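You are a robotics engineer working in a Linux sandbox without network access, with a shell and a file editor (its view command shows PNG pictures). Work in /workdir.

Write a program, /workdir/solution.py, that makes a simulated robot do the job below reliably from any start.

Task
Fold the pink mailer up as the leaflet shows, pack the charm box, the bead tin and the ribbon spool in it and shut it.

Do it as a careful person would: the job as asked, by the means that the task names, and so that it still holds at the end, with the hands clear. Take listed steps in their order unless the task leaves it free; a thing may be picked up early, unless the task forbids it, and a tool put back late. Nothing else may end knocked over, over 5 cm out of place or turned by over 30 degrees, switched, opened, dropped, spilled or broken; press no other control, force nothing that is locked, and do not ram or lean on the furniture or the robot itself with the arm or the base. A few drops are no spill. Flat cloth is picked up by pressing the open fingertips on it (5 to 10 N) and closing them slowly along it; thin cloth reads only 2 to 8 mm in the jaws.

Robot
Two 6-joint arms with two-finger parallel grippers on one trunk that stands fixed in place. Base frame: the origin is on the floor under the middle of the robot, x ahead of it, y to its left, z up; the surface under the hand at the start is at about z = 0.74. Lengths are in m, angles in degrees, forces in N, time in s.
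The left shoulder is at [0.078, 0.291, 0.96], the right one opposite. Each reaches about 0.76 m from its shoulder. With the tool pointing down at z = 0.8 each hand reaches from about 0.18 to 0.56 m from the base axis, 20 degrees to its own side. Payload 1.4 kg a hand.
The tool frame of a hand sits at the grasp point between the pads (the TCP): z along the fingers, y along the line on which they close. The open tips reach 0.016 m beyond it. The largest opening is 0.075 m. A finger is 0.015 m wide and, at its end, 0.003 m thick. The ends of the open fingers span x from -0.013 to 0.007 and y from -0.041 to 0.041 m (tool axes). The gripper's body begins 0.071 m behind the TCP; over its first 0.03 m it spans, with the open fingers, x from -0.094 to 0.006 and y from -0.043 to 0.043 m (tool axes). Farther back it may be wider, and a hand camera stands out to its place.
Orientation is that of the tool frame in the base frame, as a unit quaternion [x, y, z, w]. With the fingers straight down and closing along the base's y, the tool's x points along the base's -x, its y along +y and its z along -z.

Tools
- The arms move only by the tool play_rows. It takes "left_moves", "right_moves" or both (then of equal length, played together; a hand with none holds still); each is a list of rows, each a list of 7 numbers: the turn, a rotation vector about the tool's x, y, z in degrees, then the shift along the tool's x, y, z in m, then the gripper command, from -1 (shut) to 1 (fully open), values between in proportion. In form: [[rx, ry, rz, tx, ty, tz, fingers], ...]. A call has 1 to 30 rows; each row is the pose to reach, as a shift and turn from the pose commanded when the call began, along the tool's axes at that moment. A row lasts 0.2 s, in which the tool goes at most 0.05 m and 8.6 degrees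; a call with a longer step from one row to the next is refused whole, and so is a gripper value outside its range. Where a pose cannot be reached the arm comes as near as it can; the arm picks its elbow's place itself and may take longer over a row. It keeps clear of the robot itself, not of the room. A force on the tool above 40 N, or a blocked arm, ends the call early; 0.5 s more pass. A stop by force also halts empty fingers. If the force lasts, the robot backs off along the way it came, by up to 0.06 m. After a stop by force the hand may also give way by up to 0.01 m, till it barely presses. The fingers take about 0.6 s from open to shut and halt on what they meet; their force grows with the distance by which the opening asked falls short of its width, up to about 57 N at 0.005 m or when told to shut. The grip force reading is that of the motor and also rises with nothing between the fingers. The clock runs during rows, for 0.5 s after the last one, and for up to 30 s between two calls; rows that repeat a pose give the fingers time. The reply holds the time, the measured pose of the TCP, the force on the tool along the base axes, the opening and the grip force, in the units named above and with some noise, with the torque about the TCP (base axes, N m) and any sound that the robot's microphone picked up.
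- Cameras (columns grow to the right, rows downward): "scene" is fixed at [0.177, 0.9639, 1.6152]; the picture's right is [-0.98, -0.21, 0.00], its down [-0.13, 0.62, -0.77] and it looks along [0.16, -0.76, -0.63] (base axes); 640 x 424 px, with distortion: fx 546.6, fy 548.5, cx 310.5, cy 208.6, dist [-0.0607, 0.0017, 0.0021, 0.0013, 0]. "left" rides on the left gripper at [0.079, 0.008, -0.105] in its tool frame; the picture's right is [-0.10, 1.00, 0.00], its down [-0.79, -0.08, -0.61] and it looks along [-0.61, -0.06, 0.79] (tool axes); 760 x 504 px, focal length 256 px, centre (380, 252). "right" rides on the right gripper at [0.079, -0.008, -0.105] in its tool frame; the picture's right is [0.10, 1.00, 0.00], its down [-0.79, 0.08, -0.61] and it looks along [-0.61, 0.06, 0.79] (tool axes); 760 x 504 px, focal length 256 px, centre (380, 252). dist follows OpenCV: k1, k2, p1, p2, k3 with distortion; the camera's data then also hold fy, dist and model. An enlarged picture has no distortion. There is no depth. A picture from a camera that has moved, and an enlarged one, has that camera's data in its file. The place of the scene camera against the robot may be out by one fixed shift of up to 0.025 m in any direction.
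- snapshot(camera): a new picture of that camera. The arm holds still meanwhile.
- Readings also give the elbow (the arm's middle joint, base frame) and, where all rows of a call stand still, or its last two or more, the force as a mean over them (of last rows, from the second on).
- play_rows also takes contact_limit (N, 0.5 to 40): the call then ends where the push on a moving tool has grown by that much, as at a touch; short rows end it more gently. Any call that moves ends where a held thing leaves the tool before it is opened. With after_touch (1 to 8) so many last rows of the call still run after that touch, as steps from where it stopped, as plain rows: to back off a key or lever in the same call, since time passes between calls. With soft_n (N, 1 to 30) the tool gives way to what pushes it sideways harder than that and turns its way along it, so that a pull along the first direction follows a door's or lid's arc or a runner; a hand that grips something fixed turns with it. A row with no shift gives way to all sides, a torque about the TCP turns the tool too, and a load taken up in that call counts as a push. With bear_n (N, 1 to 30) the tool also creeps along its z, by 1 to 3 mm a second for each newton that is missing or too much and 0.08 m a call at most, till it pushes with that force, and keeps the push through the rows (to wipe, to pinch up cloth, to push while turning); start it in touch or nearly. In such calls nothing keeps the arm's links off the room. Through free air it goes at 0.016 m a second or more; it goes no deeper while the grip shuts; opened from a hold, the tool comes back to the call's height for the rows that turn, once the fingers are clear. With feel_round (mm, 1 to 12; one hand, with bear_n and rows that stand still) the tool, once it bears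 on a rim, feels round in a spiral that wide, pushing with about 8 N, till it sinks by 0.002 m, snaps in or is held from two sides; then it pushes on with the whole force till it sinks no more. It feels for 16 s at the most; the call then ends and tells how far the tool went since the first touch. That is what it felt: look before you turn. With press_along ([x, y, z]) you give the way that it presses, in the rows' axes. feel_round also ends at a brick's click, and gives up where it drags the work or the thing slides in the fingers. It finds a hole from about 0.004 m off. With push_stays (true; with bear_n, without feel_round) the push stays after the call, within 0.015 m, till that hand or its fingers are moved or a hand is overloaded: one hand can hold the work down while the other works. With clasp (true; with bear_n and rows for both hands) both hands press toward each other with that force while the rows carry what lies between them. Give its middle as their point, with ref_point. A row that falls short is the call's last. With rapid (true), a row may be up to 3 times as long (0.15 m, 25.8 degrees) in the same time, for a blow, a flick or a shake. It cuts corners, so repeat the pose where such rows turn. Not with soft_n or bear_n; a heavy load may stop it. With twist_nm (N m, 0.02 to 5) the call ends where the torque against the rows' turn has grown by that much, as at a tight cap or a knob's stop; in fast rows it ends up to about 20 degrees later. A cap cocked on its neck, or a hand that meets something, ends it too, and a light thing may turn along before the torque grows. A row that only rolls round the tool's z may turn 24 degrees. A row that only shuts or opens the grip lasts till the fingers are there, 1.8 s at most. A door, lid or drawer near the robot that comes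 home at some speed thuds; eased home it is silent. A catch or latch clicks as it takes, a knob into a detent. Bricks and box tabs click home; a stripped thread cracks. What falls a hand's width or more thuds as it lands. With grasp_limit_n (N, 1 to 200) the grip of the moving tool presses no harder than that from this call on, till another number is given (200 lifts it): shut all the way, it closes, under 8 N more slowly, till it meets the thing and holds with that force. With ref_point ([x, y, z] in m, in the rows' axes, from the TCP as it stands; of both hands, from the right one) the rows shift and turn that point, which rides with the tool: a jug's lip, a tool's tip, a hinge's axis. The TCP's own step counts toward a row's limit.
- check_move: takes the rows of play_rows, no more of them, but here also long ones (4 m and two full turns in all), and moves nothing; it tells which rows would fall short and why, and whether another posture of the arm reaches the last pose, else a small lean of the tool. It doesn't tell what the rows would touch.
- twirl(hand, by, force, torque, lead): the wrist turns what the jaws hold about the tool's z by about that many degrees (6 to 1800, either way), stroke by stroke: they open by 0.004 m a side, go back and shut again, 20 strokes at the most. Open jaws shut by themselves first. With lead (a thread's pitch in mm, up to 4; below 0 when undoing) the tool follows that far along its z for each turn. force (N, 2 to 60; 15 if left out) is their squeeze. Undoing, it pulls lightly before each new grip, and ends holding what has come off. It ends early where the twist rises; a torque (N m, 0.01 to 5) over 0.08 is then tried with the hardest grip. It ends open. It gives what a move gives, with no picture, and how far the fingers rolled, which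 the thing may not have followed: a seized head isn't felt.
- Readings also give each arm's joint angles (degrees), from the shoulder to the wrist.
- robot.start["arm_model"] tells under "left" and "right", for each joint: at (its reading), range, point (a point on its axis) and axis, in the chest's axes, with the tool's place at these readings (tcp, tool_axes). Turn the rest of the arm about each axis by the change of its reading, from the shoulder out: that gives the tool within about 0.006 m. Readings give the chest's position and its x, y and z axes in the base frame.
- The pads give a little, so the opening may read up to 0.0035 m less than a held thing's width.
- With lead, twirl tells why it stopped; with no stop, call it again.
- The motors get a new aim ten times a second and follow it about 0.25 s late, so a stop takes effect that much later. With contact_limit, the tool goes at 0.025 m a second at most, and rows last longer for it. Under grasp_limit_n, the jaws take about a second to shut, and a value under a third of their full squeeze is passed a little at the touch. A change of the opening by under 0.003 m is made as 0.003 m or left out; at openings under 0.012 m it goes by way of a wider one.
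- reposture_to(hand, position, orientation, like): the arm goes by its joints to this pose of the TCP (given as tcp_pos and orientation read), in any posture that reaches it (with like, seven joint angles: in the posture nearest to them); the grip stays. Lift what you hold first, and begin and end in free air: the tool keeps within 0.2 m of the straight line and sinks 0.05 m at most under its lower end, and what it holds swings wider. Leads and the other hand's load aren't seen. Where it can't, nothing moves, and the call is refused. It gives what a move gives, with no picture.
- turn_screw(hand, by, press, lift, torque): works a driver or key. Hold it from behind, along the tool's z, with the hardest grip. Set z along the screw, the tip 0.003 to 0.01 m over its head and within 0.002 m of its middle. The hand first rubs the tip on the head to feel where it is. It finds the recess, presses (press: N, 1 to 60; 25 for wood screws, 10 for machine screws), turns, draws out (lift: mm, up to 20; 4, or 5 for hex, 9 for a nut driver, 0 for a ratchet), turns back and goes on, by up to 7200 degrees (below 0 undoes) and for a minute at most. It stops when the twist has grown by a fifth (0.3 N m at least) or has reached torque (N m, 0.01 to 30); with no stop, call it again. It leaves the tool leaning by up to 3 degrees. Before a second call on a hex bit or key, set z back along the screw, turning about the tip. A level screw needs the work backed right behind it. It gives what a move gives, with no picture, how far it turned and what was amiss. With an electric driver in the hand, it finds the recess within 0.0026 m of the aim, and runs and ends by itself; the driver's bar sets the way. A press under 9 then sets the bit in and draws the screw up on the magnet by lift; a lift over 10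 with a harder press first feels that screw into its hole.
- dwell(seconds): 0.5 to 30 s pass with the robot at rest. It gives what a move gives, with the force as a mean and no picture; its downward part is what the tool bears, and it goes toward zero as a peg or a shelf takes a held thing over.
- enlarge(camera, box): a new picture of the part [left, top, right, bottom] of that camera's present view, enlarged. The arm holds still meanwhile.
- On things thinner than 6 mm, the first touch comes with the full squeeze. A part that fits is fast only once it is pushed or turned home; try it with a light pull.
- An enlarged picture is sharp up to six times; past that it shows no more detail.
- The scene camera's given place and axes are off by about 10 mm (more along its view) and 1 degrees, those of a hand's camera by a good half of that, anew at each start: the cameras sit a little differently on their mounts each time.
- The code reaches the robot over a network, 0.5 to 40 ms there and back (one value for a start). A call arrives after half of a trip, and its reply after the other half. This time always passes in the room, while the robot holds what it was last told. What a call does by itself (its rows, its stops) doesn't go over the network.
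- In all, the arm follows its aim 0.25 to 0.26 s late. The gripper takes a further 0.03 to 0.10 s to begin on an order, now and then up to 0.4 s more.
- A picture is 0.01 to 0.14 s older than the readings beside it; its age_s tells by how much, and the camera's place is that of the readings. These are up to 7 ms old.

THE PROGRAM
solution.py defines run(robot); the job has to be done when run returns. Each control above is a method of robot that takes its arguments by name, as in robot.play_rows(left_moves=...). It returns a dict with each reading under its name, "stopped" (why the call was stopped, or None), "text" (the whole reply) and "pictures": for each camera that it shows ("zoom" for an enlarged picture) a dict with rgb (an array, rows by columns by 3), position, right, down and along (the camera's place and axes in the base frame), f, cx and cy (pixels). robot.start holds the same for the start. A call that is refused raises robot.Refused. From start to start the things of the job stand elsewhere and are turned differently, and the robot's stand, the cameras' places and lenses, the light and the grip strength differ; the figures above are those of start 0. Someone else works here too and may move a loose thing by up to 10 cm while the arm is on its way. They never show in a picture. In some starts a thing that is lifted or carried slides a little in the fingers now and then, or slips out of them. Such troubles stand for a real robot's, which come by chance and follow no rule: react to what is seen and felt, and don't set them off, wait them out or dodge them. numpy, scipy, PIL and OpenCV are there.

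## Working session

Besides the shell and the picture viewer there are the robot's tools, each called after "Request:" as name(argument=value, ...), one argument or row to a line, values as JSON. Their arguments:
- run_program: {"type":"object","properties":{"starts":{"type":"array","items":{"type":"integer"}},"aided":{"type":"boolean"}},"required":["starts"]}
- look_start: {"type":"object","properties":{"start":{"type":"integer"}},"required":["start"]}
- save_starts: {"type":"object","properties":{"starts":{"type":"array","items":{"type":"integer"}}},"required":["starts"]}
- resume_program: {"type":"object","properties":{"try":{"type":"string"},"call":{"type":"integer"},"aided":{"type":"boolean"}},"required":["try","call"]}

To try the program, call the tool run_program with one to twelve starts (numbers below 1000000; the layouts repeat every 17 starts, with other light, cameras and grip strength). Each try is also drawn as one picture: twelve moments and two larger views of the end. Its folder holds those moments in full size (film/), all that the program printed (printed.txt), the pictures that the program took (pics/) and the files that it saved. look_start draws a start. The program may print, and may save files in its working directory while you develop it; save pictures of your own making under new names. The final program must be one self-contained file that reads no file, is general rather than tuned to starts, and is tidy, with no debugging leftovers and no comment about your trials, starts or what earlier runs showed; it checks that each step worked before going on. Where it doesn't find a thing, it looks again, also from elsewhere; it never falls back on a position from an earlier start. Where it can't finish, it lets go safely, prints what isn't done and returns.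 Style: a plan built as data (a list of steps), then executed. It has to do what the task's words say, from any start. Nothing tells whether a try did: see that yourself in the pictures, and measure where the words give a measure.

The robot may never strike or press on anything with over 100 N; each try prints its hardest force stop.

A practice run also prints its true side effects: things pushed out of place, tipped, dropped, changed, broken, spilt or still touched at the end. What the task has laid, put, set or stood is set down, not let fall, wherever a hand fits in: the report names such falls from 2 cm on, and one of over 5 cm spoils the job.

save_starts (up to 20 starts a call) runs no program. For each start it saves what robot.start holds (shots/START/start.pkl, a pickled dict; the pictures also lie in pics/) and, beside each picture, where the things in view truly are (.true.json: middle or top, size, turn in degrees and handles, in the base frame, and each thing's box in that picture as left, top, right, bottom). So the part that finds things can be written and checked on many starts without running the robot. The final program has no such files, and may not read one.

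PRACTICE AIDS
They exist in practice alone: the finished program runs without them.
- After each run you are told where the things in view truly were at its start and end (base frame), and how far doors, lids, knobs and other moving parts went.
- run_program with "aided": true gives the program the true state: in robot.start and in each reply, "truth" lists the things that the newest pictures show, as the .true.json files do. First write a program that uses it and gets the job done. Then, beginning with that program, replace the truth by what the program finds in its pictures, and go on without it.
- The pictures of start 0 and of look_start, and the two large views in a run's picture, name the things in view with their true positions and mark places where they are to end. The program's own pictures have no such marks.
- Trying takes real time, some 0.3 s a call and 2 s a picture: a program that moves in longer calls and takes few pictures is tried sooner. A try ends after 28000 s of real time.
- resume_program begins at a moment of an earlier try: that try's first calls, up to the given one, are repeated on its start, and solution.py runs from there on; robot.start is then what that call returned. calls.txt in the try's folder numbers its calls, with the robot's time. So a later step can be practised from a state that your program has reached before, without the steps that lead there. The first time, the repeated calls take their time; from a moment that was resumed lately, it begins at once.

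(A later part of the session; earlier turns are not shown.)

Request:
run_program(
  starts=[20,23,26,27,28,29,30,33,19,22,25,32],
  aided=true,
)

```text
start 20: the program ran to its end; ended at 998 s after 1112 calls; force stops 0; side effects: none; picture: runs/094_start20/film.png
truly, at the start (base frame, m): pink mailer middle [0.344, -0.135, 0.741], turned -83.0 degrees; charm box middle [0.335, 0.172, 0.752], turned -99.0 degrees; pink mailer inside top [0.348, -0.134, 0.743], turned -83.0 degrees; bead tin middle [0.422, 0.152, 0.752], turned -113.0 degrees; ribbon spool middle [0.51, 0.132, 0.752], turned -88.0 degrees; order tray middle [0.422, 0.152, 0.744], turned -103.0 degrees; pink mailer right outer wall middle [0.36, -0.259, 0.741], turned to -0.0 degrees (shut 90.0, open 0.0); pink mailer back wall middle [0.434, -0.124, 0.741], turned to -0.0 degrees (shut 90.0, open 0.0); pink mailer front wall middle [0.255, -0.146, 0.741], turned to 0.0 degrees (shut 90.0, open 0.0); pink mailer right back ear middle [0.447, -0.239, 0.741], turned to 0.0 degrees (shut 90.0, open 0.0); pink mailer right wall top middle [0.364, -0.293, 0.741], turned to 0.0 degrees (shut 90.0, open 0.0); pink mailer right front ear middle [0.27, -0.261, 0.741], turned to -0.0 degrees (shut 90.0, open 0.0); pink mailer left inner wall middle [0.321, 0.058, 0.741], turned to 0.0 degrees (shut 90.0, open 0.0); pink mailer right inner wall middle [0.368, -0.327, 0.741], turned to 0.0 degrees (shut 90.0, open 0.0); pink mailer left wall top middle [0.325, 0.024, 0.741], turned to 0.0 degrees (shut 90.0, open 0.0); pink mailer left outer wall middle [0.329, -0.011, 0.741], turned to -0.0 degrees (shut 90.0, open 0.0)
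truly, at the end (base frame, m): pink mailer middle [0.406, -0.151, 0.741], turned -86.0 degrees; charm box middle [0.401, -0.095, 0.751], turned -175.0 degrees; pink mailer inside top [0.41, -0.151, 0.743], turned -86.0 degrees; bead tin middle [0.434, -0.151, 0.752], turned 159.0 degrees; ribbon spool middle [0.431, -0.204, 0.751], turned -164.0 degrees; pink mailer right lid wing middle [0.438, -0.247, 0.855], turned to 45.7 degrees (shut 90.0, open 0.0); pink mailer tuck flap middle [0.403, -0.151, 0.917], turned to 66.2 degrees (shut 90.0, open 0.0); pink mailer left lid wing middle [0.424, -0.053, 0.855], turned to 51.7 degrees (shut 90.0, open 0.0); pink mailer right wall top middle [0.412, -0.241, 0.804], turned to 93.6 degrees (shut 90.0, open 0.0); pink mailer lid middle [0.448, -0.148, 0.859], turned to 16.9 degrees (shut 90.0, open 0.0); pink mailer left wall top middle [0.4, -0.061, 0.804], turned to 93.7 degrees (shut 90.0, open 0.0); pink mailer right outer wall middle [0.412, -0.244, 0.773], turned to 89.6 degrees (shut 90.0, open 0.0); pink mailer right inner wall middle [0.411, -0.237, 0.773], turned to 85.7 degrees (shut 90.0, open 0.0); pink mailer left outer wall middle [0.4, -0.058, 0.773], turned to 89.6 degrees (shut 90.0, open 0.0); pink mailer left inner wall middle [0.4, -0.065, 0.773], turned to 85.7 degrees (shut 90.0, open 0.0); pink mailer front wall middle [0.347, -0.155, 0.773], turned to 90.5 degrees (shut 90.0, open 0.0)
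truly, parts that move: pink mailer right outer wall turns from 90 (shut) to 0 (open) degrees: -0 at the start, -0 to 90.7 on the way, 89.6 at the end; pink mailer back wall turns from 90 (shut) to 0 (open) degrees: -0 at the start, -0 to 143.4 on the way, 90.2 at the end; pink mailer front wall turns from 90 (shut) to 0 (open) degrees: 0 at the start, -0.2 to 146.5 on the way, 90.5 at the end; pink mailer right back ear turns from 90 (shut) to 0 (open) degrees: 0 at the start, -16.1 to 170 on the way, 89.5 at the end; pink mailer right wall top turns from 90 (shut) to 0 (open) degrees: 0 at the start, 0 to 98.8 on the way, 93.6 at the end; pink mailer right front ear turns from 90 (shut) to 0 (open) degrees: -0 at the start, -23.6 to 172 on the way, 89.5 at the end; pink mailer left inner wall turns from 90 (shut) to 0 (open) degrees: 0 at the start, 0 to 108.9 on the way, 85.7 at the end; pink mailer right inner wall turns from 90 (shut) to 0 (open) degrees: 0 at the start, 0 to 109.8 on the way, 85.7 at the end
Could not tuck the flap in. Not done: tuck the flap in; press the lid home.

start 23: the program ran to its end; ended at 1034 s after 1110 calls; force stops 0; side effects: none; picture: runs/094_start23/film.png
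truly, at the start (base frame, m): pink mailer middle [0.297, -0.157, 0.741], turned -97.0 degrees; charm box middle [0.251, 0.22, 0.752], turned -92.0 degrees; pink mailer inside top [0.301, -0.157, 0.743], turned -97.0 degrees; bead tin middle [0.34, 0.211, 0.752], turned -106.0 degrees; ribbon spool middle [0.43, 0.202, 0.752], turned -81.0 degrees; order tray middle [0.34, 0.211, 0.744], turned -96.0 degrees; pink mailer back wall middle [0.387, -0.168, 0.741], turned to -0.0 degrees (shut 90.0, open 0.0); pink mailer left outer wall middle [0.312, -0.032, 0.741], turned to -0.0 degrees (shut 90.0, open 0.0); pink mailer front wall middle [0.207, -0.146, 0.741], turned to 0.0 degrees (shut 90.0, open 0.0); pink mailer left inner wall middle [0.32, 0.036, 0.741], turned to 0.0 degrees (shut 90.0, open 0.0); pink mailer left back ear middle [0.399, -0.052, 0.741], turned to 0.0 degrees (shut 90.0, open 0.0); pink mailer left front ear middle [0.222, -0.03, 0.741], turned to -0.0 degrees (shut 90.0, open 0.0); pink mailer left wall top middle [0.316, 0.002, 0.741], turned to 0.0 degrees (shut 90.0, open 0.0); pink mailer right outer wall middle [0.282, -0.281, 0.741], turned to -0.0 degrees (shut 90.0, open 0.0); pink mailer right back ear middle [0.371, -0.283, 0.741], turned to 0.0 degrees (shut 90.0, open 0.0); pink mailer right front ear middle [0.194, -0.261, 0.741], turned to -0.0 degrees (shut 90.0, open 0.0)
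truly, at the end (base frame, m): pink mailer middle [0.386, -0.171, 0.741], turned -73.0 degrees; charm box middle [0.373, -0.119, 0.751], turned -164.0 degrees; pink mailer inside top [0.39, -0.17, 0.743], turned -73.0 degrees; bead tin middle [0.393, -0.169, 0.752], turned -178.0 degrees; ribbon spool middle [0.406, -0.219, 0.751], turned -151.0 degrees; pink mailer tuck flap middle [0.387, -0.171, 0.919], turned to 65.6 degrees (shut 90.0, open 0.0); pink mailer right lid wing middle [0.442, -0.258, 0.856], turned to 42.6 degrees (shut 90.0, open 0.0); pink mailer left lid wing middle [0.384, -0.069, 0.856], turned to 44.5 degrees (shut 90.0, open 0.0); pink mailer right wall top middle [0.412, -0.258, 0.804], turned to 93.8 degrees (shut 90.0, open 0.0); pink mailer lid middle [0.428, -0.159, 0.86], turned to 15.9 degrees (shut 90.0, open 0.0); pink mailer left wall top middle [0.36, -0.085, 0.804], turned to 93.8 degrees (shut 90.0, open 0.0); pink mailer right outer wall middle [0.413, -0.261, 0.773], turned to 89.6 degrees (shut 90.0, open 0.0); pink mailer right inner wall middle [0.411, -0.254, 0.773], turned to 85.6 degrees (shut 90.0, open 0.0); pink mailer left outer wall middle [0.359, -0.082, 0.773], turned to 89.6 degrees (shut 90.0, open 0.0); pink mailer left inner wall middle [0.361, -0.089, 0.773], turned to 85.6 degrees (shut 90.0, open 0.0); pink mailer front wall middle [0.33, -0.188, 0.773], turned to 90.4 degrees (shut 90.0, open 0.0)
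truly, parts that move: pink mailer back wall turns from 90 (shut) to 0 (open) degrees: -0 at the start, -0 to 143.6 on the way, 90.7 at the end; pink mailer left outer wall turns from 90 (shut) to 0 (open) degrees: -0 at the start, -0 to 90.7 on the way, 89.6 at the end; pink mailer front wall turns from 90 (shut) to 0 (open) degrees: 0 at the start, -0.3 to 146.8 on the way, 90.4 at the end; pink mailer left inner wall turns from 90 (shut) to 0 (open) degrees: 0 at the start, 0 to 109.7 on the way, 85.6 at the end; pink mailer left back ear turns from 90 (shut) to 0 (open) degrees: 0 at the start, -16.5 to 166.7 on the way, 89.5 at the end; pink mailer left front ear turns from 90 (shut) to 0 (open) degrees: -0 at the start, -24.6 to 171.6 on the way, 89.5 at the end; pink mailer left wall top turns from 90 (shut) to 0 (open) degrees: 0 at the start, -0.1 to 99 on the way, 93.8 at the end; pink mailer right outer wall turns from 90 (shut) to 0 (open) degrees: -0 at the start, -0 to 90.8 on the way, 89.6 at the end
Could not tuck the flap in. Not done: tuck the flap in; press the lid home.

start 26: the program ran to its end; ended at 974 s after 1078 calls; force stops 0; side effects: none; picture: runs/094_start26/film.png
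truly, at the start (base frame, m): pink mailer middle [0.285, -0.196, 0.741], turned -85.0 degrees; charm box middle [0.269, 0.191, 0.752], turned -101.0 degrees; pink mailer inside top [0.289, -0.195, 0.743], turned -85.0 degrees; bead tin middle [0.356, 0.168, 0.752], turned -115.0 degrees; ribbon spool middle [0.443, 0.145, 0.752], turned -90.0 degrees; pink mailer left outer wall middle [0.275, -0.071, 0.741], turned to -0.0 degrees (shut 90.0, open 0.0); order tray middle [0.356, 0.168, 0.744], turned -105.0 degrees; pink mailer left back ear middle [0.365, -0.073, 0.741], turned to 0.0 degrees (shut 90.0, open 0.0); pink mailer back wall middle [0.375, -0.189, 0.741], turned to -0.0 degrees (shut 90.0, open 0.0); pink mailer left wall top middle [0.272, -0.036, 0.741], turned to 0.0 degrees (shut 90.0, open 0.0); pink mailer left inner wall middle [0.27, -0.002, 0.741], turned to 0.0 degrees (shut 90.0, open 0.0); pink mailer left front ear middle [0.187, -0.087, 0.741], turned to -0.0 degrees (shut 90.0, open 0.0); pink mailer front wall middle [0.195, -0.203, 0.741], turned to 0.0 degrees (shut 90.0, open 0.0); pink mailer left lid wing middle [0.456, -0.076, 0.741], turned to 0.0 degrees (shut 90.0, open 0.0); pink mailer lid middle [0.464, -0.182, 0.741], turned to -0.0 degrees (shut 90.0, open 0.0); pink mailer right outer wall middle [0.295, -0.32, 0.741], turned to -0.0 degrees (shut 90.0, open 0.0)
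truly, at the end (base frame, m): pink mailer middle [0.392, -0.133, 0.741], turned -104.0 degrees; charm box middle [0.4, -0.084, 0.751], turned 169.0 degrees; pink mailer inside top [0.395, -0.134, 0.743], turned -104.0 degrees; bead tin middle [0.424, -0.141, 0.752], turned 151.0 degrees; ribbon spool middle [0.411, -0.192, 0.751], turned 178.0 degrees; pink mailer right lid wing middle [0.389, -0.234, 0.852], turned to 43.5 degrees (shut 90.0, open 0.0); pink mailer tuck flap middle [0.378, -0.13, 0.906], turned to 75.3 degrees (shut 90.0, open 0.0); pink mailer right wall top middle [0.37, -0.221, 0.804], turned to 93.7 degrees (shut 90.0, open 0.0); pink mailer left lid wing middle [0.435, -0.042, 0.851], turned to 45.6 degrees (shut 90.0, open 0.0); pink mailer lid middle [0.427, -0.141, 0.857], turned to 22.9 degrees (shut 90.0, open 0.0); pink mailer left wall top middle [0.413, -0.045, 0.804], turned to 93.7 degrees (shut 90.0, open 0.0); pink mailer right outer wall middle [0.37, -0.224, 0.773], turned to 89.6 degrees (shut 90.0, open 0.0); pink mailer right inner wall middle [0.371, -0.217, 0.773], turned to 85.6 degrees (shut 90.0, open 0.0); pink mailer left front ear middle [0.381, -0.038, 0.771], turned to 89.5 degrees (shut 90.0, open 0.0); pink mailer left outer wall middle [0.413, -0.042, 0.773], turned to 89.6 degrees (shut 90.0, open 0.0); pink mailer left inner wall middle [0.412, -0.049, 0.773], turned to 85.6 degrees (shut 90.0, open 0.0)
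truly, parts that move: pink mailer left outer wall turns from 90 (shut) to 0 (open) degrees: -0 at the start, -0 to 90.7 on the way, 89.6 at the end; pink mailer left back ear turns from 90 (shut) to 0 (open) degrees: 0 at the start, -24 to 171.7 on the way, 89.5 at the end; pink mailer back wall turns from 90 (shut) to 0 (open) degrees: -0 at the start, -0 to 146.5 on the way, 90.1 at the end; pink mailer left wall top turns from 90 (shut) to 0 (open) degrees: 0 at the start, -0.1 to 99.1 on the way, 93.7 at the end; pink mailer left inner wall turns from 90 (shut) to 0 (open) degrees: 0 at the start, 0 to 109.5 on the way, 85.6 at the end; pink mailer left front ear turns from 90 (shut) to 0 (open) degrees: -0 at the start, -23.5 to 169.7 on the way, 89.5 at the end; pink mailer front wall turns from 90 (shut) to 0 (open) degrees: 0 at the start, -0.3 to 146.4 on the way, 90.5 at the end; pink mailer left lid wing turns from 90 (shut) to 0 (open) degrees: 0 at the start, 0 to 91.5 on the way, 45.6 at the end
Could not tuck the flap in. Not done: tuck the flap in; press the lid home.

start 27: the program ran to its end; ended at 986 s after 1116 calls; force stops 0; side effects: none; picture: runs/094_start27/film.png
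truly, at the start (base frame, m): pink mailer middle [0.352, -0.097, 0.741], turned -107.0 degrees; charm box middle [0.452, 0.19, 0.752], turned 87.0 degrees; pink mailer inside top [0.356, -0.098, 0.743], turned -107.0 degrees; bead tin middle [0.363, 0.201, 0.752], turned 73.0 degrees; ribbon spool middle [0.274, 0.213, 0.752], turned 98.0 degrees; pink mailer front wall middle [0.266, -0.071, 0.741], turned to 0.0 degrees (shut 90.0, open 0.0); pink mailer back wall middle [0.439, -0.123, 0.741], turned to -0.0 degrees (shut 90.0, open 0.0); pink mailer right outer wall middle [0.317, -0.216, 0.741], turned to -0.0 degrees (shut 90.0, open 0.0); pink mailer right front ear middle [0.234, -0.183, 0.741], turned to -0.0 degrees (shut 90.0, open 0.0); pink mailer left outer wall middle [0.388, 0.023, 0.741], turned to -0.0 degrees (shut 90.0, open 0.0); pink mailer left front ear middle [0.3, 0.04, 0.741], turned to -0.0 degrees (shut 90.0, open 0.0); pink mailer right wall top middle [0.307, -0.25, 0.741], turned to 0.0 degrees (shut 90.0, open 0.0); order tray middle [0.363, 0.201, 0.744], turned 83.0 degrees; pink mailer right back ear middle [0.405, -0.234, 0.741], turned to 0.0 degrees (shut 90.0, open 0.0); pink mailer left back ear middle [0.471, -0.011, 0.741], turned to 0.0 degrees (shut 90.0, open 0.0); pink mailer left wall top middle [0.398, 0.056, 0.741], turned to 0.0 degrees (shut 90.0, open 0.0)
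truly, at the end (base frame, m): pink mailer middle [0.453, -0.119, 0.741], turned -69.0 degrees; charm box middle [0.472, -0.174, 0.751], turned 23.0 degrees; bead tin middle [0.457, -0.125, 0.752], turned 8.0 degrees; pink mailer right wall top middle [0.486, -0.202, 0.805], turned to 81.0 degrees (shut 90.0, open 0.0); pink mailer right lid wing middle [0.479, -0.197, 0.8], turned to 88.6 degrees (shut 90.0, open 0.0); pink mailer left wall top middle [0.42, -0.035, 0.804], turned to 94.7 degrees (shut 90.0, open 0.0); pink mailer tuck flap middle [0.38, -0.147, 0.832], turned to 32.2 degrees (shut 90.0, open 0.0); pink mailer left lid wing middle [0.418, -0.043, 0.8], turned to 88.6 degrees (shut 90.0, open 0.0); pink mailer lid middle [0.456, -0.117, 0.822], turned to 71.4 degrees (shut 90.0, open 0.0); pink mailer right front ear middle [0.456, -0.214, 0.771], turned to 89.5 degrees (shut 90.0, open 0.0); pink mailer right outer wall middle [0.487, -0.206, 0.773], turned to 89.6 degrees (shut 90.0, open 0.0); pink mailer right inner wall middle [0.485, -0.199, 0.775], turned to 98.2 degrees (shut 90.0, open 0.0); pink mailer left outer wall middle [0.419, -0.032, 0.773], turned to 89.6 degrees (shut 90.0, open 0.0); pink mailer front wall middle [0.399, -0.14, 0.773], turned to 91.0 degrees (shut 90.0, open 0.0); pink mailer back wall middle [0.507, -0.097, 0.773], turned to 91.2 degrees (shut 90.0, open 0.0); order tray middle [0.363, 0.201, 0.744], turned 83.0 degrees
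truly, parts that move: pink mailer front wall turns from 90 (shut) to 0 (open) degrees: 0 at the start, 0 to 146.5 on the way, 91 at the end; pink mailer back wall turns from 90 (shut) to 0 (open) degrees: -0 at the start, -0 to 142.1 on the way, 91.2 at the end; pink mailer right outer wall turns from 90 (shut) to 0 (open) degrees: -0 at the start, -0 to 90.8 on the way, 89.6 at the end; pink mailer right front ear turns from 90 (shut) to 0 (open) degrees: -0 at the start, -23.6 to 172 on the way, 89.5 at the end; pink mailer left outer wall turns from 90 (shut) to 0 (open) degrees: -0 at the start, -0 to 90.7 on the way, 89.6 at the end; pink mailer left front ear turns from 90 (shut) to 0 (open) degrees: -0 at the start, -23.6 to 171 on the way, 89.5 at the end; pink mailer right wall top turns from 90 (shut) to 0 (open) degrees: 0 at the start, 0 to 98.2 on the way, 81 at the end; pink mailer right back ear turns from 90 (shut) to 0 (open) degrees: 0 at the start, -12.6 to 172 on the way, 89.5 at the end
Could not tuck the flap in. Not done: tuck the flap in; press the lid home.

start 28: the program ran to its end; ended at 1164 s after 1399 calls; force stops 0; side effects: none; picture: runs/094_start28/film.png
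truly, at the start (base frame, m): pink mailer middle [0.421, -0.144, 0.741], turned -74.0 degrees; charm box middle [0.376, 0.172, 0.752], turned -98.0 degrees; pink mailer inside top [0.424, -0.142, 0.743], turned -74.0 degrees; bead tin middle [0.464, 0.154, 0.752], turned -112.0 degrees; ribbon spool middle [0.552, 0.136, 0.752], turned -87.0 degrees; pink mailer front wall middle [0.334, -0.168, 0.741], turned to 0.0 degrees (shut 90.0, open 0.0); pink mailer left front ear middle [0.303, -0.056, 0.741], turned to -0.0 degrees (shut 90.0, open 0.0); pink mailer left outer wall middle [0.387, -0.023, 0.741], turned to -0.0 degrees (shut 90.0, open 0.0); pink mailer left wall top middle [0.378, 0.01, 0.741], turned to 0.0 degrees (shut 90.0, open 0.0); pink mailer right front ear middle [0.366, -0.279, 0.741], turned to -0.0 degrees (shut 90.0, open 0.0); pink mailer left inner wall middle [0.368, 0.043, 0.741], turned to 0.0 degrees (shut 90.0, open 0.0); pink mailer back wall middle [0.508, -0.119, 0.741], turned to -0.0 degrees (shut 90.0, open 0.0); pink mailer left back ear middle [0.475, -0.008, 0.741], turned to 0.0 degrees (shut 90.0, open 0.0); pink mailer right outer wall middle [0.454, -0.264, 0.741], turned to -0.0 degrees (shut 90.0, open 0.0); pink mailer right wall top middle [0.463, -0.298, 0.741], turned to 0.0 degrees (shut 90.0, open 0.0); pink mailer right back ear middle [0.538, -0.232, 0.741], turned to 0.0 degrees (shut 90.0, open 0.0)
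truly, at the end (base frame, m): pink mailer middle [0.374, -0.185, 0.741], turned -91.0 degrees; charm box middle [0.376, 0.172, 0.752], turned -98.0 degrees; pink mailer inside top [0.378, -0.185, 0.743], turned -91.0 degrees; bead tin middle [0.464, 0.154, 0.752], turned -112.0 degrees; ribbon spool middle [0.552, 0.136, 0.752], turned -87.0 degrees; pink mailer right lid wing middle [0.451, -0.292, 0.859], turned to 0.1 degrees (shut 90.0, open 0.0); pink mailer left lid wing middle [0.457, -0.081, 0.858], turned to -1.0 degrees (shut 90.0, open 0.0); pink mailer tuck flap middle [0.485, -0.187, 0.937], turned to 0.0 degrees (shut 90.0, open 0.0); pink mailer right wall top middle [0.372, -0.275, 0.805], turned to 80.9 degrees (shut 90.0, open 0.0); pink mailer left front ear middle [0.332, -0.071, 0.772], turned to 30.9 degrees (shut 90.0, open 0.0); pink mailer lid middle [0.454, -0.187, 0.858], turned to -21.9 degrees (shut 90.0, open 0.0); pink mailer right outer wall middle [0.372, -0.278, 0.773], turned to 89.6 degrees (shut 90.0, open 0.0); pink mailer right inner wall middle [0.372, -0.271, 0.775], turned to 98.3 degrees (shut 90.0, open 0.0); pink mailer right front ear middle [0.339, -0.274, 0.771], turned to 89.5 degrees (shut 90.0, open 0.0); pink mailer left back ear middle [0.409, -0.092, 0.771], turned to 81.0 degrees (shut 90.0, open 0.0); pink mailer right back ear middle [0.404, -0.276, 0.771], turned to 89.5 degrees (shut 90.0, open 0.0)
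truly, parts that move: pink mailer front wall turns from 90 (shut) to 0 (open) degrees: 0 at the start, -0.3 to 146.5 on the way, 90.6 at the end; pink mailer left front ear turns from 90 (shut) to 0 (open) degrees: -0 at the start, -23.7 to 171.7 on the way, 30.9 at the end; pink mailer left outer wall turns from 90 (shut) to 0 (open) degrees: -0 at the start, -0 to 91 on the way, 2.5 at the end; pink mailer left wall top turns from 90 (shut) to 0 (open) degrees: 0 at the start, -0.1 to 26.7 on the way, 9.6 at the end; pink mailer right front ear turns from 90 (shut) to 0 (open) degrees: -0 at the start, -23.7 to 172 on the way, 89.5 at the end; pink mailer left inner wall turns from 90 (shut) to 0 (open) degrees: 0 at the start, -1.6 to 7.8 on the way, -0.7 at the end; pink mailer back wall turns from 90 (shut) to 0 (open) degrees: -0 at the start, -0 to 145.4 on the way, 90.4 at the end; pink mailer left back ear turns from 90 (shut) to 0 (open) degrees: 0 at the start, -21.2 to 168.5 on the way, 81 at the end
Could not roll the left side wall over and lock it. Not done: roll the left side wall over and lock it; pack the charm box; pack the bead tin; pack the ribbon spool; fold the lid's wings in; tuck the

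start 29: the program ran to its end; ended at 985 s after 1072 calls; force stops 0; side effects: none; picture: runs/094_start29/film.png
truly, at the start (base frame, m): pink mailer middle [0.434, -0.154, 0.741], turned -120.0 degrees; charm box middle [0.369, 0.165, 0.752], turned -85.0 degrees; pink mailer inside top [0.438, -0.156, 0.743], turned -120.0 degrees; bead tin middle [0.459, 0.166, 0.752], turned -99.0 degrees; ribbon spool middle [0.549, 0.167, 0.752], turned -74.0 degrees; pink mailer front wall middle [0.356, -0.109, 0.741], turned to 0.0 degrees (shut 90.0, open 0.0); pink mailer right front ear middle [0.299, -0.211, 0.741], turned to -0.0 degrees (shut 90.0, open 0.0); order tray middle [0.459, 0.166, 0.744], turned -89.0 degrees; pink mailer right outer wall middle [0.372, -0.263, 0.741], turned to -0.0 degrees (shut 90.0, open 0.0); pink mailer right wall top middle [0.355, -0.293, 0.741], turned to 0.0 degrees (shut 90.0, open 0.0); pink mailer back wall middle [0.513, -0.199, 0.741], turned to -0.0 degrees (shut 90.0, open 0.0); pink mailer right inner wall middle [0.338, -0.323, 0.741], turned to 0.0 degrees (shut 90.0, open 0.0); pink mailer left front ear middle [0.415, -0.009, 0.741], turned to -0.0 degrees (shut 90.0, open 0.0); pink mailer right back ear middle [0.454, -0.299, 0.741], turned to 0.0 degrees (shut 90.0, open 0.0); pink mailer left outer wall middle [0.497, -0.046, 0.741], turned to -0.0 degrees (shut 90.0, open 0.0); pink mailer left wall top middle [0.514, -0.015, 0.741], turned to 0.0 degrees (shut 90.0, open 0.0)
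truly, at the end (base frame, m): pink mailer middle [0.431, -0.152, 0.741], turned -86.0 degrees; charm box middle [0.43, -0.205, 0.751], turned -173.0 degrees; bead tin middle [0.425, -0.153, 0.752], turned 178.0 degrees; pink mailer right lid wing middle [0.432, -0.235, 0.809], turned to 88.4 degrees (shut 90.0, open 0.0); pink mailer right wall top middle [0.438, -0.242, 0.805], turned to 81.6 degrees (shut 90.0, open 0.0); pink mailer tuck flap middle [0.362, -0.157, 0.84], turned to 56.3 degrees (shut 90.0, open 0.0); pink mailer left lid wing middle [0.42, -0.07, 0.809], turned to 88.4 degrees (shut 90.0, open 0.0); pink mailer left wall top middle [0.424, -0.062, 0.804], turned to 93.3 degrees (shut 90.0, open 0.0); pink mailer lid middle [0.437, -0.152, 0.83], turned to 62.9 degrees (shut 90.0, open 0.0); pink mailer right outer wall middle [0.438, -0.246, 0.773], turned to 89.6 degrees (shut 90.0, open 0.0); pink mailer right inner wall middle [0.437, -0.239, 0.775], turned to 97.7 degrees (shut 90.0, open 0.0); pink mailer left outer wall middle [0.424, -0.059, 0.773], turned to 89.6 degrees (shut 90.0, open 0.0); pink mailer front wall middle [0.372, -0.157, 0.773], turned to 90.5 degrees (shut 90.0, open 0.0); pink mailer back wall middle [0.489, -0.148, 0.773], turned to 91.1 degrees (shut 90.0, open 0.0); order tray middle [0.46, 0.169, 0.744], turned -90.0 degrees; letter v block middle [0.625, -0.585, 0.756], turned -89.0 degrees
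truly, parts that move: pink mailer front wall turns from 90 (shut) to 0 (open) degrees: 0 at the start, 0 to 146.7 on the way, 90.5 at the end; pink mailer right front ear turns from 90 (shut) to 0 (open) degrees: -0 at the start, -24.2 to 172 on the way, 89.5 at the end; pink mailer right outer wall turns from 90 (shut) to 0 (open) degrees: -0 at the start, -0 to 90.7 on the way, 89.6 at the end; pink mailer right wall top turns from 90 (shut) to 0 (open) degrees: 0 at the start, 0 to 98.7 on the way, 81.6 at the end; pink mailer back wall turns from 90 (shut) to 0 (open) degrees: -0 at the start, -0 to 146.1 on the way, 91.1 at the end; pink mailer right inner wall turns from 90 (shut) to 0 (open) degrees: 0 at the start, 0 to 109.9 on the way, 97.7 at the end; pink mailer left front ear turns from 90 (shut) to 0 (open) degrees: -0 at the start, -24.2 to 172 on the way, 89.5 at the end; pink mailer right back ear turns from 90 (shut) to 0 (open) degrees: 0 at the start, -23.1 to 168.8 on the way, 89.5 at the end
Could not tuck the flap in. Not done: tuck the flap in; press the lid home.

start 30: the program ran to its end; ended at 982 s after 1045 calls; force stops 0; side effects: none; picture: runs/094_start30/film.png
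truly, at the start (base frame, m): pink mailer middle [0.325, -0.123, 0.741], turned -105.0 degrees; charm box middle [0.247, 0.194, 0.752], turned -85.0 degrees; pink mailer inside top [0.329, -0.125, 0.743], turned -105.0 degrees; bead tin middle [0.337, 0.195, 0.752], turned -99.0 degrees; ribbon spool middle [0.427, 0.196, 0.752], turned -74.0 degrees; pink mailer front wall middle [0.238, -0.1, 0.741], turned to 0.0 degrees (shut 90.0, open 0.0); pink mailer back wall middle [0.413, -0.147, 0.741], turned to -0.0 degrees (shut 90.0, open 0.0); pink mailer left outer wall middle [0.358, -0.003, 0.741], turned to -0.0 degrees (shut 90.0, open 0.0); pink mailer left front ear middle [0.27, 0.012, 0.741], turned to -0.0 degrees (shut 90.0, open 0.0); pink mailer right outer wall middle [0.292, -0.244, 0.741], turned to -0.0 degrees (shut 90.0, open 0.0); pink mailer left back ear middle [0.442, -0.035, 0.741], turned to 0.0 degrees (shut 90.0, open 0.0); pink mailer left wall top middle [0.367, 0.031, 0.741], turned to 0.0 degrees (shut 90.0, open 0.0); pink mailer right front ear middle [0.209, -0.212, 0.741], turned to -0.0 degrees (shut 90.0, open 0.0); pink mailer right back ear middle [0.381, -0.259, 0.741], turned to 0.0 degrees (shut 90.0, open 0.0); pink mailer right wall top middle [0.283, -0.278, 0.741], turned to 0.0 degrees (shut 90.0, open 0.0); order tray middle [0.337, 0.195, 0.744], turned -89.0 degrees
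truly, at the end (base frame, m): pink mailer middle [0.408, -0.2, 0.741], turned -76.0 degrees; charm box middle [0.395, -0.149, 0.751], turned -166.0 degrees; pink mailer inside top [0.412, -0.199, 0.743], turned -76.0 degrees; bead tin middle [0.431, -0.193, 0.752], turned -173.0 degrees; ribbon spool middle [0.434, -0.249, 0.751], turned -144.0 degrees; pink mailer right lid wing middle [0.458, -0.29, 0.855], turned to 41.3 degrees (shut 90.0, open 0.0); pink mailer tuck flap middle [0.404, -0.201, 0.917], turned to 65.9 degrees (shut 90.0, open 0.0); pink mailer left lid wing middle [0.409, -0.097, 0.855], turned to 43.4 degrees (shut 90.0, open 0.0); pink mailer lid middle [0.448, -0.19, 0.859], turned to 18.1 degrees (shut 90.0, open 0.0); pink mailer right wall top middle [0.43, -0.287, 0.804], turned to 93.7 degrees (shut 90.0, open 0.0); pink mailer left wall top middle [0.386, -0.112, 0.804], turned to 94.1 degrees (shut 90.0, open 0.0); pink mailer right outer wall middle [0.431, -0.29, 0.773], turned to 89.6 degrees (shut 90.0, open 0.0); pink mailer right inner wall middle [0.429, -0.284, 0.773], turned to 85.7 degrees (shut 90.0, open 0.0); pink mailer left outer wall middle [0.385, -0.109, 0.773], turned to 89.6 degrees (shut 90.0, open 0.0); pink mailer left inner wall middle [0.387, -0.116, 0.773], turned to 85.2 degrees (shut 90.0, open 0.0); pink mailer front wall middle [0.351, -0.214, 0.773], turned to 90.4 degrees (shut 90.0, open 0.0)
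truly, parts that move: pink mailer front wall turns from 90 (shut) to 0 (open) degrees: 0 at the start, -0.1 to 146.8 on the way, 90.4 at the end; pink mailer back wall turns from 90 (shut) to 0 (open) degrees: -0 at the start, -0 to 145.5 on the way, 90.4 at the end; pink mailer left outer wall turns from 90 (shut) to 0 (open) degrees: -0 at the start, -0 to 90.7 on the way, 89.6 at the end; pink mailer left front ear turns from 90 (shut) to 0 (open) degrees: -0 at the start, -24.6 to 170.9 on the way, 89.5 at the end; pink mailer right outer wall turns from 90 (shut) to 0 (open) degrees: -0 at the start, -0 to 90.7 on the way, 89.6 at the end; pink mailer left back ear turns from 90 (shut) to 0 (open) degrees: 0 at the start, -21.5 to 168.3 on the way, 89.5 at the end; pink mailer left wall top turns from 90 (shut) to 0 (open) degrees: 0 at the start, 0 to 99.1 on the way, 94.1 at the end; pink mailer right front ear turns from 90 (shut) to 0 (open) degrees: -0 at the start, -24.6 to 172 on the way, 89.5 at the end
Could not tuck the flap in. Not done: tuck the flap in; press the lid home.

start 33: the program ran to its end; ended at 1009 s after 1157 calls; force stops 1, the hardest at 123 N; side effects: none; picture: runs/094_start33/film.png
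truly, at the start (base frame, m): pink mailer middle [0.284, -0.196, 0.741], turned -107.0 degrees; charm box middle [0.266, 0.149, 0.752], turned -83.0 degrees; pink mailer inside top [0.288, -0.197, 0.743], turned -107.0 degrees; bead tin middle [0.355, 0.154, 0.752], turned -97.0 degrees; ribbon spool middle [0.445, 0.158, 0.752], turned -72.0 degrees; pink mailer left outer wall middle [0.321, -0.077, 0.741], turned to -0.0 degrees (shut 90.0, open 0.0); pink mailer front wall middle [0.198, -0.17, 0.741], turned to 0.0 degrees (shut 90.0, open 0.0); pink mailer back wall middle [0.371, -0.223, 0.741], turned to -0.0 degrees (shut 90.0, open 0.0); pink mailer left wall top middle [0.331, -0.043, 0.741], turned to 0.0 degrees (shut 90.0, open 0.0); pink mailer left front ear middle [0.233, -0.059, 0.741], turned to -0.0 degrees (shut 90.0, open 0.0); pink mailer left back ear middle [0.404, -0.111, 0.741], turned to 0.0 degrees (shut 90.0, open 0.0); order tray middle [0.355, 0.154, 0.744], turned -87.0 degrees; pink mailer left inner wall middle [0.341, -0.01, 0.741], turned to 0.0 degrees (shut 90.0, open 0.0); pink mailer right outer wall middle [0.248, -0.316, 0.741], turned to -0.0 degrees (shut 90.0, open 0.0); pink mailer lid middle [0.456, -0.248, 0.741], turned to -0.0 degrees (shut 90.0, open 0.0); pink mailer left lid wing middle [0.487, -0.148, 0.741], turned to 0.0 degrees (shut 90.0, open 0.0)
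truly, at the end (base frame, m): pink mailer middle [0.371, -0.183, 0.741], turned -91.0 degrees; charm box middle [0.266, 0.149, 0.752], turned -83.0 degrees; pink mailer inside top [0.375, -0.183, 0.743], turned -91.0 degrees; bead tin middle [0.355, 0.154, 0.752], turned -97.0 degrees; ribbon spool middle [0.445, 0.158, 0.752], turned -72.0 degrees; pink mailer right lid wing middle [0.446, -0.29, 0.859], turned to 0.1 degrees (shut 90.0, open 0.0); pink mailer tuck flap middle [0.477, -0.185, 0.939], turned to 0.0 degrees (shut 90.0, open 0.0); pink mailer right wall top middle [0.369, -0.273, 0.805], turned to 81.0 degrees (shut 90.0, open 0.0); pink mailer left lid wing middle [0.45, -0.079, 0.859], turned to 0.1 degrees (shut 90.0, open 0.0); pink mailer lid middle [0.448, -0.185, 0.859], turned to -20.6 degrees (shut 90.0, open 0.0); pink mailer left front ear middle [0.327, -0.07, 0.772], turned to 29.6 degrees (shut 90.0, open 0.0); pink mailer right outer wall middle [0.369, -0.277, 0.773], turned to 89.6 degrees (shut 90.0, open 0.0); pink mailer right inner wall middle [0.369, -0.269, 0.775], turned to 98.2 degrees (shut 90.0, open 0.0); pink mailer right front ear middle [0.337, -0.273, 0.771], turned to 89.7 degrees (shut 90.0, open 0.0); pink mailer right back ear middle [0.401, -0.274, 0.771], turned to 89.7 degrees (shut 90.0, open 0.0); pink mailer left back ear middle [0.405, -0.089, 0.771], turned to 80.1 degrees (shut 90.0, open 0.0)
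truly, parts that move: pink mailer left outer wall turns from 90 (shut) to 0 (open) degrees: -0 at the start, -0 to 91 on the way, 2.4 at the end; pink mailer front wall turns from 90 (shut) to 0 (open) degrees: 0 at the start, 0 to 146.4 on the way, 90.7 at the end; pink mailer back wall turns from 90 (shut) to 0 (open) degrees: -0 at the start, -0 to 145.4 on the way, 91 at the end; pink mailer left wall top turns from 90 (shut) to 0 (open) degrees: 0 at the start, 0 to 24.9 on the way, 8.7 at the end; pink mailer left front ear turns from 90 (shut) to 0 (open) degrees: -0 at the start, -23.4 to 172 on the way, 29.6 at the end; pink mailer left back ear turns from 90 (shut) to 0 (open) degrees: 0 at the start, -21.1 to 169.3 on the way, 80.1 at the end; pink mailer left inner wall turns from 90 (shut) to 0 (open) degrees: 0 at the start, -1.5 to 10.2 on the way, -1 at the end; pink mailer right outer wall turns from 90 (shut) to 0 (open) degrees: -0 at the start, -0 to 90.7 on the way, 89.6 at the end
Could not roll the left side wall over and lock it. Not done: roll the left side wall over and lock it; pack the charm box; pack the bead tin; pack the ribbon spool; fold the lid's wings in; tuck the

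start 19: the program ran to its end; ended at 958 s after 1049 calls; force stops 0; side effects: none; picture: runs/094_start19/film.png
truly, at the start (base frame, m): pink mailer middle [0.325, -0.088, 0.741], turned -122.0 degrees; charm box middle [0.464, 0.179, 0.752], turned 81.0 degrees; pink mailer inside top [0.329, -0.09, 0.743], turned -122.0 degrees; bead tin middle [0.376, 0.199, 0.752], turned 67.0 degrees; ribbon spool middle [0.289, 0.22, 0.752], turned 92.0 degrees; order tray middle [0.376, 0.199, 0.744], turned 77.0 degrees; pink mailer left front ear middle [0.311, 0.057, 0.741], turned to -0.0 degrees (shut 90.0, open 0.0); pink mailer left inner wall middle [0.428, 0.076, 0.741], turned to 0.0 degrees (shut 90.0, open 0.0); pink mailer front wall middle [0.249, -0.041, 0.741], turned to 0.0 degrees (shut 90.0, open 0.0); pink mailer left wall top middle [0.41, 0.047, 0.741], turned to 0.0 degrees (shut 90.0, open 0.0); pink mailer left outer wall middle [0.391, 0.018, 0.741], turned to -0.0 degrees (shut 90.0, open 0.0); pink mailer right front ear middle [0.188, -0.14, 0.741], turned to -0.0 degrees (shut 90.0, open 0.0); pink mailer right outer wall middle [0.259, -0.194, 0.741], turned to -0.0 degrees (shut 90.0, open 0.0); pink mailer back wall middle [0.402, -0.136, 0.741], turned to -0.0 degrees (shut 90.0, open 0.0); pink mailer right wall top middle [0.24, -0.224, 0.741], turned to 0.0 degrees (shut 90.0, open 0.0); pink mailer right back ear middle [0.339, -0.234, 0.741], turned to 0.0 degrees (shut 90.0, open 0.0)
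truly, at the end (base frame, m): pink mailer middle [0.46, -0.093, 0.742], turned -103.0 degrees; pink mailer right wall top middle [0.439, -0.181, 0.805], turned to 81.0 degrees (shut 90.0, open 0.0); pink mailer left wall top middle [0.481, -0.006, 0.804], turned to 94.8 degrees (shut 90.0, open 0.0); pink mailer right lid wing middle [0.442, -0.174, 0.779], turned to 89.0 degrees (shut 90.0, open 0.0); pink mailer right outer wall middle [0.438, -0.184, 0.773], turned to 89.6 degrees (shut 90.0, open 0.0); pink mailer right inner wall middle [0.44, -0.177, 0.775], turned to 98.3 degrees (shut 90.0, open 0.0); pink mailer left lid wing middle [0.48, -0.013, 0.779], turned to 88.8 degrees (shut 90.0, open 0.0); pink mailer left outer wall middle [0.482, -0.002, 0.773], turned to 89.6 degrees (shut 90.0, open 0.0); pink mailer left inner wall middle [0.48, -0.009, 0.773], turned to 84.7 degrees (shut 90.0, open 0.0); pink mailer lid middle [0.461, -0.093, 0.802], turned to 91.4 degrees (shut 90.0, open 0.0); pink mailer front wall middle [0.402, -0.08, 0.773], turned to 89.4 degrees (shut 90.0, open 0.0); pink mailer tuck flap middle [0.405, -0.08, 0.772], turned to 88.2 degrees (shut 90.0, open 0.0); pink mailer back wall middle [0.517, -0.107, 0.773], turned to 90.9 degrees (shut 90.0, open 0.0); order tray middle [0.376, 0.199, 0.744], turned 77.0 degrees; mailer leaflet middle [0.775, 0.043, 0.873], turned -101.0 degrees; letter v block middle [0.525, -0.535, 0.756], turned -89.0 degrees
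truly, parts that move: pink mailer left front ear turns from 90 (shut) to 0 (open) degrees: -0 at the start, -24.5 to 172 on the way, 89.5 at the end; pink mailer left inner wall turns from 90 (shut) to 0 (open) degrees: 0 at the start, 0 to 101.3 on the way, 84.7 at the end; pink mailer front wall turns from 90 (shut) to 0 (open) degrees: 0 at the start, 0 to 146.8 on the way, 89.4 at the end; pink mailer left wall top turns from 90 (shut) to 0 (open) degrees: 0 at the start, 0 to 99 on the way, 94.8 at the end; pink mailer left outer wall turns from 90 (shut) to 0 (open) degrees: -0 at the start, -0 to 90.7 on the way, 89.6 at the end; pink mailer right front ear turns from 90 (shut) to 0 (open) degrees: -0 at the start, -24.5 to 172 on the way, 89.5 at the end; pink mailer right outer wall turns from 90 (shut) to 0 (open) degrees: -0 at the start, -0 to 90.7 on the way, 89.6 at the end; pink mailer back wall turns from 90 (shut) to 0 (open) degrees: -0 at the start, -0 to 144.8 on the way, 90.9 at the end
The mailer is folded, packed and shut.

start 22: the program ran to its end; ended at 908 s after 978 calls; force stops 0; side effects: none; picture: runs/094_start22/film.png
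truly, at the start (base frame, m): pink mailer middle [0.421, -0.225, 0.741], turned -114.0 degrees; charm box middle [0.601, 0.13, 0.752], turned 104.0 degrees; pink mailer inside top [0.425, -0.227, 0.743], turned -114.0 degrees; bead tin middle [0.512, 0.115, 0.752], turned 90.0 degrees; ribbon spool middle [0.423, 0.099, 0.752], turned 115.0 degrees; pink mailer front wall middle [0.338, -0.189, 0.741], turned to 0.0 degrees (shut 90.0, open 0.0); pink mailer left front ear middle [0.386, -0.083, 0.741], turned to -0.0 degrees (shut 90.0, open 0.0); pink mailer right front ear middle [0.293, -0.296, 0.741], turned to -0.0 degrees (shut 90.0, open 0.0); pink mailer left outer wall middle [0.471, -0.111, 0.741], turned to -0.0 degrees (shut 90.0, open 0.0); pink mailer right outer wall middle [0.371, -0.34, 0.741], turned to -0.0 degrees (shut 90.0, open 0.0); pink mailer left wall top middle [0.485, -0.079, 0.741], turned to 0.0 degrees (shut 90.0, open 0.0); pink mailer right wall top middle [0.357, -0.372, 0.741], turned to 0.0 degrees (shut 90.0, open 0.0); pink mailer back wall middle [0.504, -0.262, 0.741], turned to -0.0 degrees (shut 90.0, open 0.0); pink mailer left inner wall middle [0.499, -0.048, 0.741], turned to 0.0 degrees (shut 90.0, open 0.0); pink mailer right inner wall middle [0.343, -0.403, 0.741], turned to 0.0 degrees (shut 90.0, open 0.0); pink mailer left back ear middle [0.549, -0.155, 0.741], turned to 0.0 degrees (shut 90.0, open 0.0)
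truly, at the end (base frame, m): pink mailer middle [0.467, -0.098, 0.742], turned -90.0 degrees; charm box middle [0.465, -0.155, 0.752], turned 2.0 degrees; pink mailer inside top [0.471, -0.098, 0.743], turned -90.0 degrees; bead tin middle [0.467, -0.109, 0.752], turned 8.0 degrees; ribbon spool middle [0.468, -0.053, 0.752], turned 26.0 degrees; pink mailer left lid wing middle [0.487, -0.001, 0.851], turned to 50.4 degrees (shut 90.0, open 0.0); pink mailer tuck flap middle [0.453, -0.098, 0.907], turned to 71.6 degrees (shut 90.0, open 0.0); pink mailer right lid wing middle [0.489, -0.197, 0.852], turned to 43.4 degrees (shut 90.0, open 0.0); pink mailer left wall top middle [0.467, -0.008, 0.804], turned to 94.9 degrees (shut 90.0, open 0.0); pink mailer lid middle [0.504, -0.098, 0.857], turned to 23.5 degrees (shut 90.0, open 0.0); pink mailer right wall top middle [0.468, -0.188, 0.804], turned to 93.9 degrees (shut 90.0, open 0.0); pink mailer left outer wall middle [0.467, -0.004, 0.773], turned to 89.6 degrees (shut 90.0, open 0.0); pink mailer left inner wall middle [0.467, -0.011, 0.773], turned to 84.4 degrees (shut 90.0, open 0.0); pink mailer right outer wall middle [0.468, -0.191, 0.773], turned to 89.6 degrees (shut 90.0, open 0.0); pink mailer right inner wall middle [0.468, -0.184, 0.773], turned to 85.4 degrees (shut 90.0, open 0.0); order tray middle [0.512, 0.115, 0.744], turned 100.0 degrees
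truly, parts that move: pink mailer front wall turns from 90 (shut) to 0 (open) degrees: 0 at the start, -0.2 to 146.7 on the way, 90.6 at the end; pink mailer left front ear turns from 90 (shut) to 0 (open) degrees: -0 at the start, -24.2 to 172 on the way, 89.5 at the end; pink mailer right front ear turns from 90 (shut) to 0 (open) degrees: -0 at the start, -24.2 to 172 on the way, 89.5 at the end; pink mailer left outer wall turns from 90 (shut) to 0 (open) degrees: -0 at the start, -0 to 90.7 on the way, 89.6 at the end; pink mailer right outer wall turns from 90 (shut) to 0 (open) degrees: -0 at the start, -0 to 90.7 on the way, 89.6 at the end; pink mailer left wall top turns from 90 (shut) to 0 (open) degrees: 0 at the start, 0 to 99.1 on the way, 94.9 at the end; pink mailer right wall top turns from 90 (shut) to 0 (open) degrees: 0 at the start, 0 to 98.8 on the way, 93.9 at the end; pink mailer back wall turns from 90 (shut) to 0 (open) degrees: -0 at the start, -0 to 144.5 on the way, 89.8 at the end
Could not fold the lid's wings in. Not done: tuck the flap in; press the lid home.

start 25: the program ran to its end; ended at 1001 s after 1122 calls; force stops 0; side effects: none; picture: runs/094_start25/film.png
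truly, at the start (base frame, m): pink mailer middle [0.428, -0.105, 0.741], turned -65.0 degrees; charm box middle [0.355, 0.253, 0.752], turned -90.0 degrees; pink mailer inside top [0.432, -0.103, 0.743], turned -65.0 degrees; bead tin middle [0.445, 0.246, 0.752], turned -104.0 degrees; ribbon spool middle [0.535, 0.24, 0.752], turned -79.0 degrees; pink mailer left front ear middle [0.298, -0.038, 0.741], turned to -0.0 degrees (shut 90.0, open 0.0); pink mailer left outer wall middle [0.375, 0.008, 0.741], turned to -0.0 degrees (shut 90.0, open 0.0); pink mailer front wall middle [0.347, -0.144, 0.741], turned to 0.0 degrees (shut 90.0, open 0.0); order tray middle [0.445, 0.246, 0.744], turned -94.0 degrees; pink mailer left wall top middle [0.36, 0.039, 0.741], turned to 0.0 degrees (shut 90.0, open 0.0); pink mailer left inner wall middle [0.346, 0.07, 0.741], turned to 0.0 degrees (shut 90.0, open 0.0); pink mailer left back ear middle [0.46, 0.038, 0.741], turned to 0.0 degrees (shut 90.0, open 0.0); pink mailer right front ear middle [0.397, -0.248, 0.741], turned to -0.0 degrees (shut 90.0, open 0.0); pink mailer back wall middle [0.511, -0.066, 0.741], turned to -0.0 degrees (shut 90.0, open 0.0); pink mailer right outer wall middle [0.482, -0.218, 0.741], turned to -0.0 degrees (shut 90.0, open 0.0); pink mailer left lid wing middle [0.546, 0.067, 0.741], turned to 0.0 degrees (shut 90.0, open 0.0)
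truly, at the end (base frame, m): pink mailer middle [0.427, -0.14, 0.741], turned -87.0 degrees; pink mailer right wall top middle [0.431, -0.23, 0.805], turned to 81.3 degrees (shut 90.0, open 0.0); pink mailer right lid wing middle [0.426, -0.222, 0.807], turned to 88.4 degrees (shut 90.0, open 0.0); pink mailer left wall top middle [0.423, -0.05, 0.804], turned to 92.7 degrees (shut 90.0, open 0.0); pink mailer left lid wing middle [0.418, -0.057, 0.807], turned to 88.4 degrees (shut 90.0, open 0.0); pink mailer tuck flap middle [0.358, -0.143, 0.835], turned to 59.9 degrees (shut 90.0, open 0.0); pink mailer lid middle [0.432, -0.139, 0.828], turned to 64.8 degrees (shut 90.0, open 0.0); pink mailer right outer wall middle [0.432, -0.233, 0.773], turned to 89.6 degrees (shut 90.0, open 0.0); pink mailer right inner wall middle [0.431, -0.226, 0.775], turned to 98.0 degrees (shut 90.0, open 0.0); pink mailer left outer wall middle [0.423, -0.046, 0.773], turned to 89.6 degrees (shut 90.0, open 0.0); pink mailer front wall middle [0.368, -0.142, 0.773], turned to 90.6 degrees (shut 90.0, open 0.0); pink mailer back wall middle [0.485, -0.137, 0.773], turned to 91.1 degrees (shut 90.0, open 0.0); heart block middle [0.56, -0.485, 0.756], turned -82.0 degrees; order tray middle [0.445, 0.246, 0.744], turned -94.0 degrees; letter v block middle [0.625, -0.485, 0.756], turned -89.0 degrees; letter k block middle [0.625, -0.54, 0.756], turned 89.0 degrees
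truly, parts that move: pink mailer left front ear turns from 90 (shut) to 0 (open) degrees: -0 at the start, -23 to 170.6 on the way, 89.5 at the end; pink mailer left outer wall turns from 90 (shut) to 0 (open) degrees: -0 at the start, -0 to 90.7 on the way, 89.6 at the end; pink mailer front wall turns from 90 (shut) to 0 (open) degrees: 0 at the start, 0 to 146.3 on the way, 90.6 at the end; pink mailer left wall top turns from 90 (shut) to 0 (open) degrees: 0 at the start, 0 to 99.1 on the way, 92.7 at the end; pink mailer left inner wall turns from 90 (shut) to 0 (open) degrees: 0 at the start, 0 to 109.5 on the way, 86.6 at the end; pink mailer left back ear turns from 90 (shut) to 0 (open) degrees: 0 at the start, -21 to 171 on the way, 89.5 at the end; pink mailer right front ear turns from 90 (shut) to 0 (open) degrees: -0 at the start, -23 to 172 on the way, 89.5 at the end; pink mailer back wall turns from 90 (shut) to 0 (open) degrees: -0 at the start, -0 to 145.3 on the way, 91.1 at the end
Could not tuck the flap in. Not done: tuck the flap in; press the lid home.

start 32: the program ran to its end; ended at 1191 s after 1304 calls; force stops 0; side effects: none; picture: runs/094_start32/film.png
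truly, at the start (base frame, m): pink mailer middle [0.35, -0.231, 0.741], turned -85.0 degrees; charm box middle [0.353, 0.071, 0.752], turned -70.0 degrees; pink mailer inside top [0.354, -0.231, 0.743], turned -85.0 degrees; bead tin middle [0.44, 0.096, 0.752], turned -84.0 degrees; ribbon spool middle [0.526, 0.121, 0.752], turned -59.0 degrees; pink mailer front wall middle [0.26, -0.24, 0.741], turned to 0.0 degrees (shut 90.0, open 0.0); pink mailer left front ear middle [0.251, -0.124, 0.741], turned to -0.0 degrees (shut 90.0, open 0.0); pink mailer left outer wall middle [0.339, -0.107, 0.741], turned to -0.0 degrees (shut 90.0, open 0.0); pink mailer left wall top middle [0.335, -0.072, 0.741], turned to 0.0 degrees (shut 90.0, open 0.0); pink mailer left inner wall middle [0.332, -0.038, 0.741], turned to 0.0 degrees (shut 90.0, open 0.0); pink mailer back wall middle [0.44, -0.223, 0.741], turned to -0.0 degrees (shut 90.0, open 0.0); pink mailer left back ear middle [0.428, -0.108, 0.741], turned to 0.0 degrees (shut 90.0, open 0.0); pink mailer right front ear middle [0.272, -0.355, 0.741], turned to -0.0 degrees (shut 90.0, open 0.0); pink mailer right outer wall middle [0.361, -0.356, 0.741], turned to -0.0 degrees (shut 90.0, open 0.0); pink mailer right wall top middle [0.365, -0.391, 0.741], turned to 0.0 degrees (shut 90.0, open 0.0); pink mailer right back ear middle [0.449, -0.339, 0.741], turned to 0.0 degrees (shut 90.0, open 0.0)
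truly, at the end (base frame, m): pink mailer middle [0.475, -0.135, 0.741], turned -83.0 degrees; bead tin middle [0.443, -0.139, 0.752], turned -168.0 degrees; ribbon spool middle [0.472, -0.188, 0.751], turned -128.0 degrees; pink mailer right wall top middle [0.487, -0.224, 0.804], turned to 94.1 degrees (shut 90.0, open 0.0); pink mailer right lid wing middle [0.481, -0.217, 0.799], turned to 88.4 degrees (shut 90.0, open 0.0); pink mailer left wall top middle [0.464, -0.045, 0.804], turned to 94.1 degrees (shut 90.0, open 0.0); pink mailer left lid wing middle [0.46, -0.053, 0.799], turned to 88.6 degrees (shut 90.0, open 0.0); pink mailer tuck flap middle [0.398, -0.145, 0.829], turned to 36.6 degrees (shut 90.0, open 0.0); pink mailer lid middle [0.478, -0.134, 0.822], turned to 71.5 degrees (shut 90.0, open 0.0); pink mailer right outer wall middle [0.487, -0.227, 0.773], turned to 89.6 degrees (shut 90.0, open 0.0); pink mailer right inner wall middle [0.486, -0.221, 0.773], turned to 85.5 degrees (shut 90.0, open 0.0); pink mailer left outer wall middle [0.463, -0.042, 0.773], turned to 89.6 degrees (shut 90.0, open 0.0); order tray middle [0.441, 0.106, 0.744], turned -77.0 degrees; pink mailer front wall middle [0.417, -0.142, 0.773], turned to 91.0 degrees (shut 90.0, open 0.0); pink mailer back wall middle [0.533, -0.127, 0.773], turned to 91.2 degrees (shut 90.0, open 0.0); mailer leaflet middle [0.827, -0.121, 0.873], turned -87.0 degrees
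truly, parts that move: pink mailer front wall turns from 90 (shut) to 0 (open) degrees: 0 at the start, 0 to 146.2 on the way, 91 at the end; pink mailer left front ear turns from 90 (shut) to 0 (open) degrees: -0 at the start, -22.8 to 172 on the way, 89.6 at the end; pink mailer left outer wall turns from 90 (shut) to 0 (open) degrees: -0 at the start, -0.1 to 90.7 on the way, 89.6 at the end; pink mailer left wall top turns from 90 (shut) to 0 (open) degrees: 0 at the start, 0 to 99 on the way, 94.1 at the end; pink mailer left inner wall turns from 90 (shut) to 0 (open) degrees: 0 at the start, 0 to 109.7 on the way, 85.2 at the end; pink mailer back wall turns from 90 (shut) to 0 (open) degrees: -0 at the start, -0 to 144 on the way, 91.2 at the end; pink mailer left back ear turns from 90 (shut) to 0 (open) degrees: 0 at the start, -17.6 to 169.5 on the way, 89.5 at the end; pink mailer right front ear turns from 90 (shut) to 0 (open) degrees: -0 at the start, -22.8 to 172 on the way, 89.5 at the end
Could not tuck the flap in. Not done: tuck the flap in; press the lid home.
```

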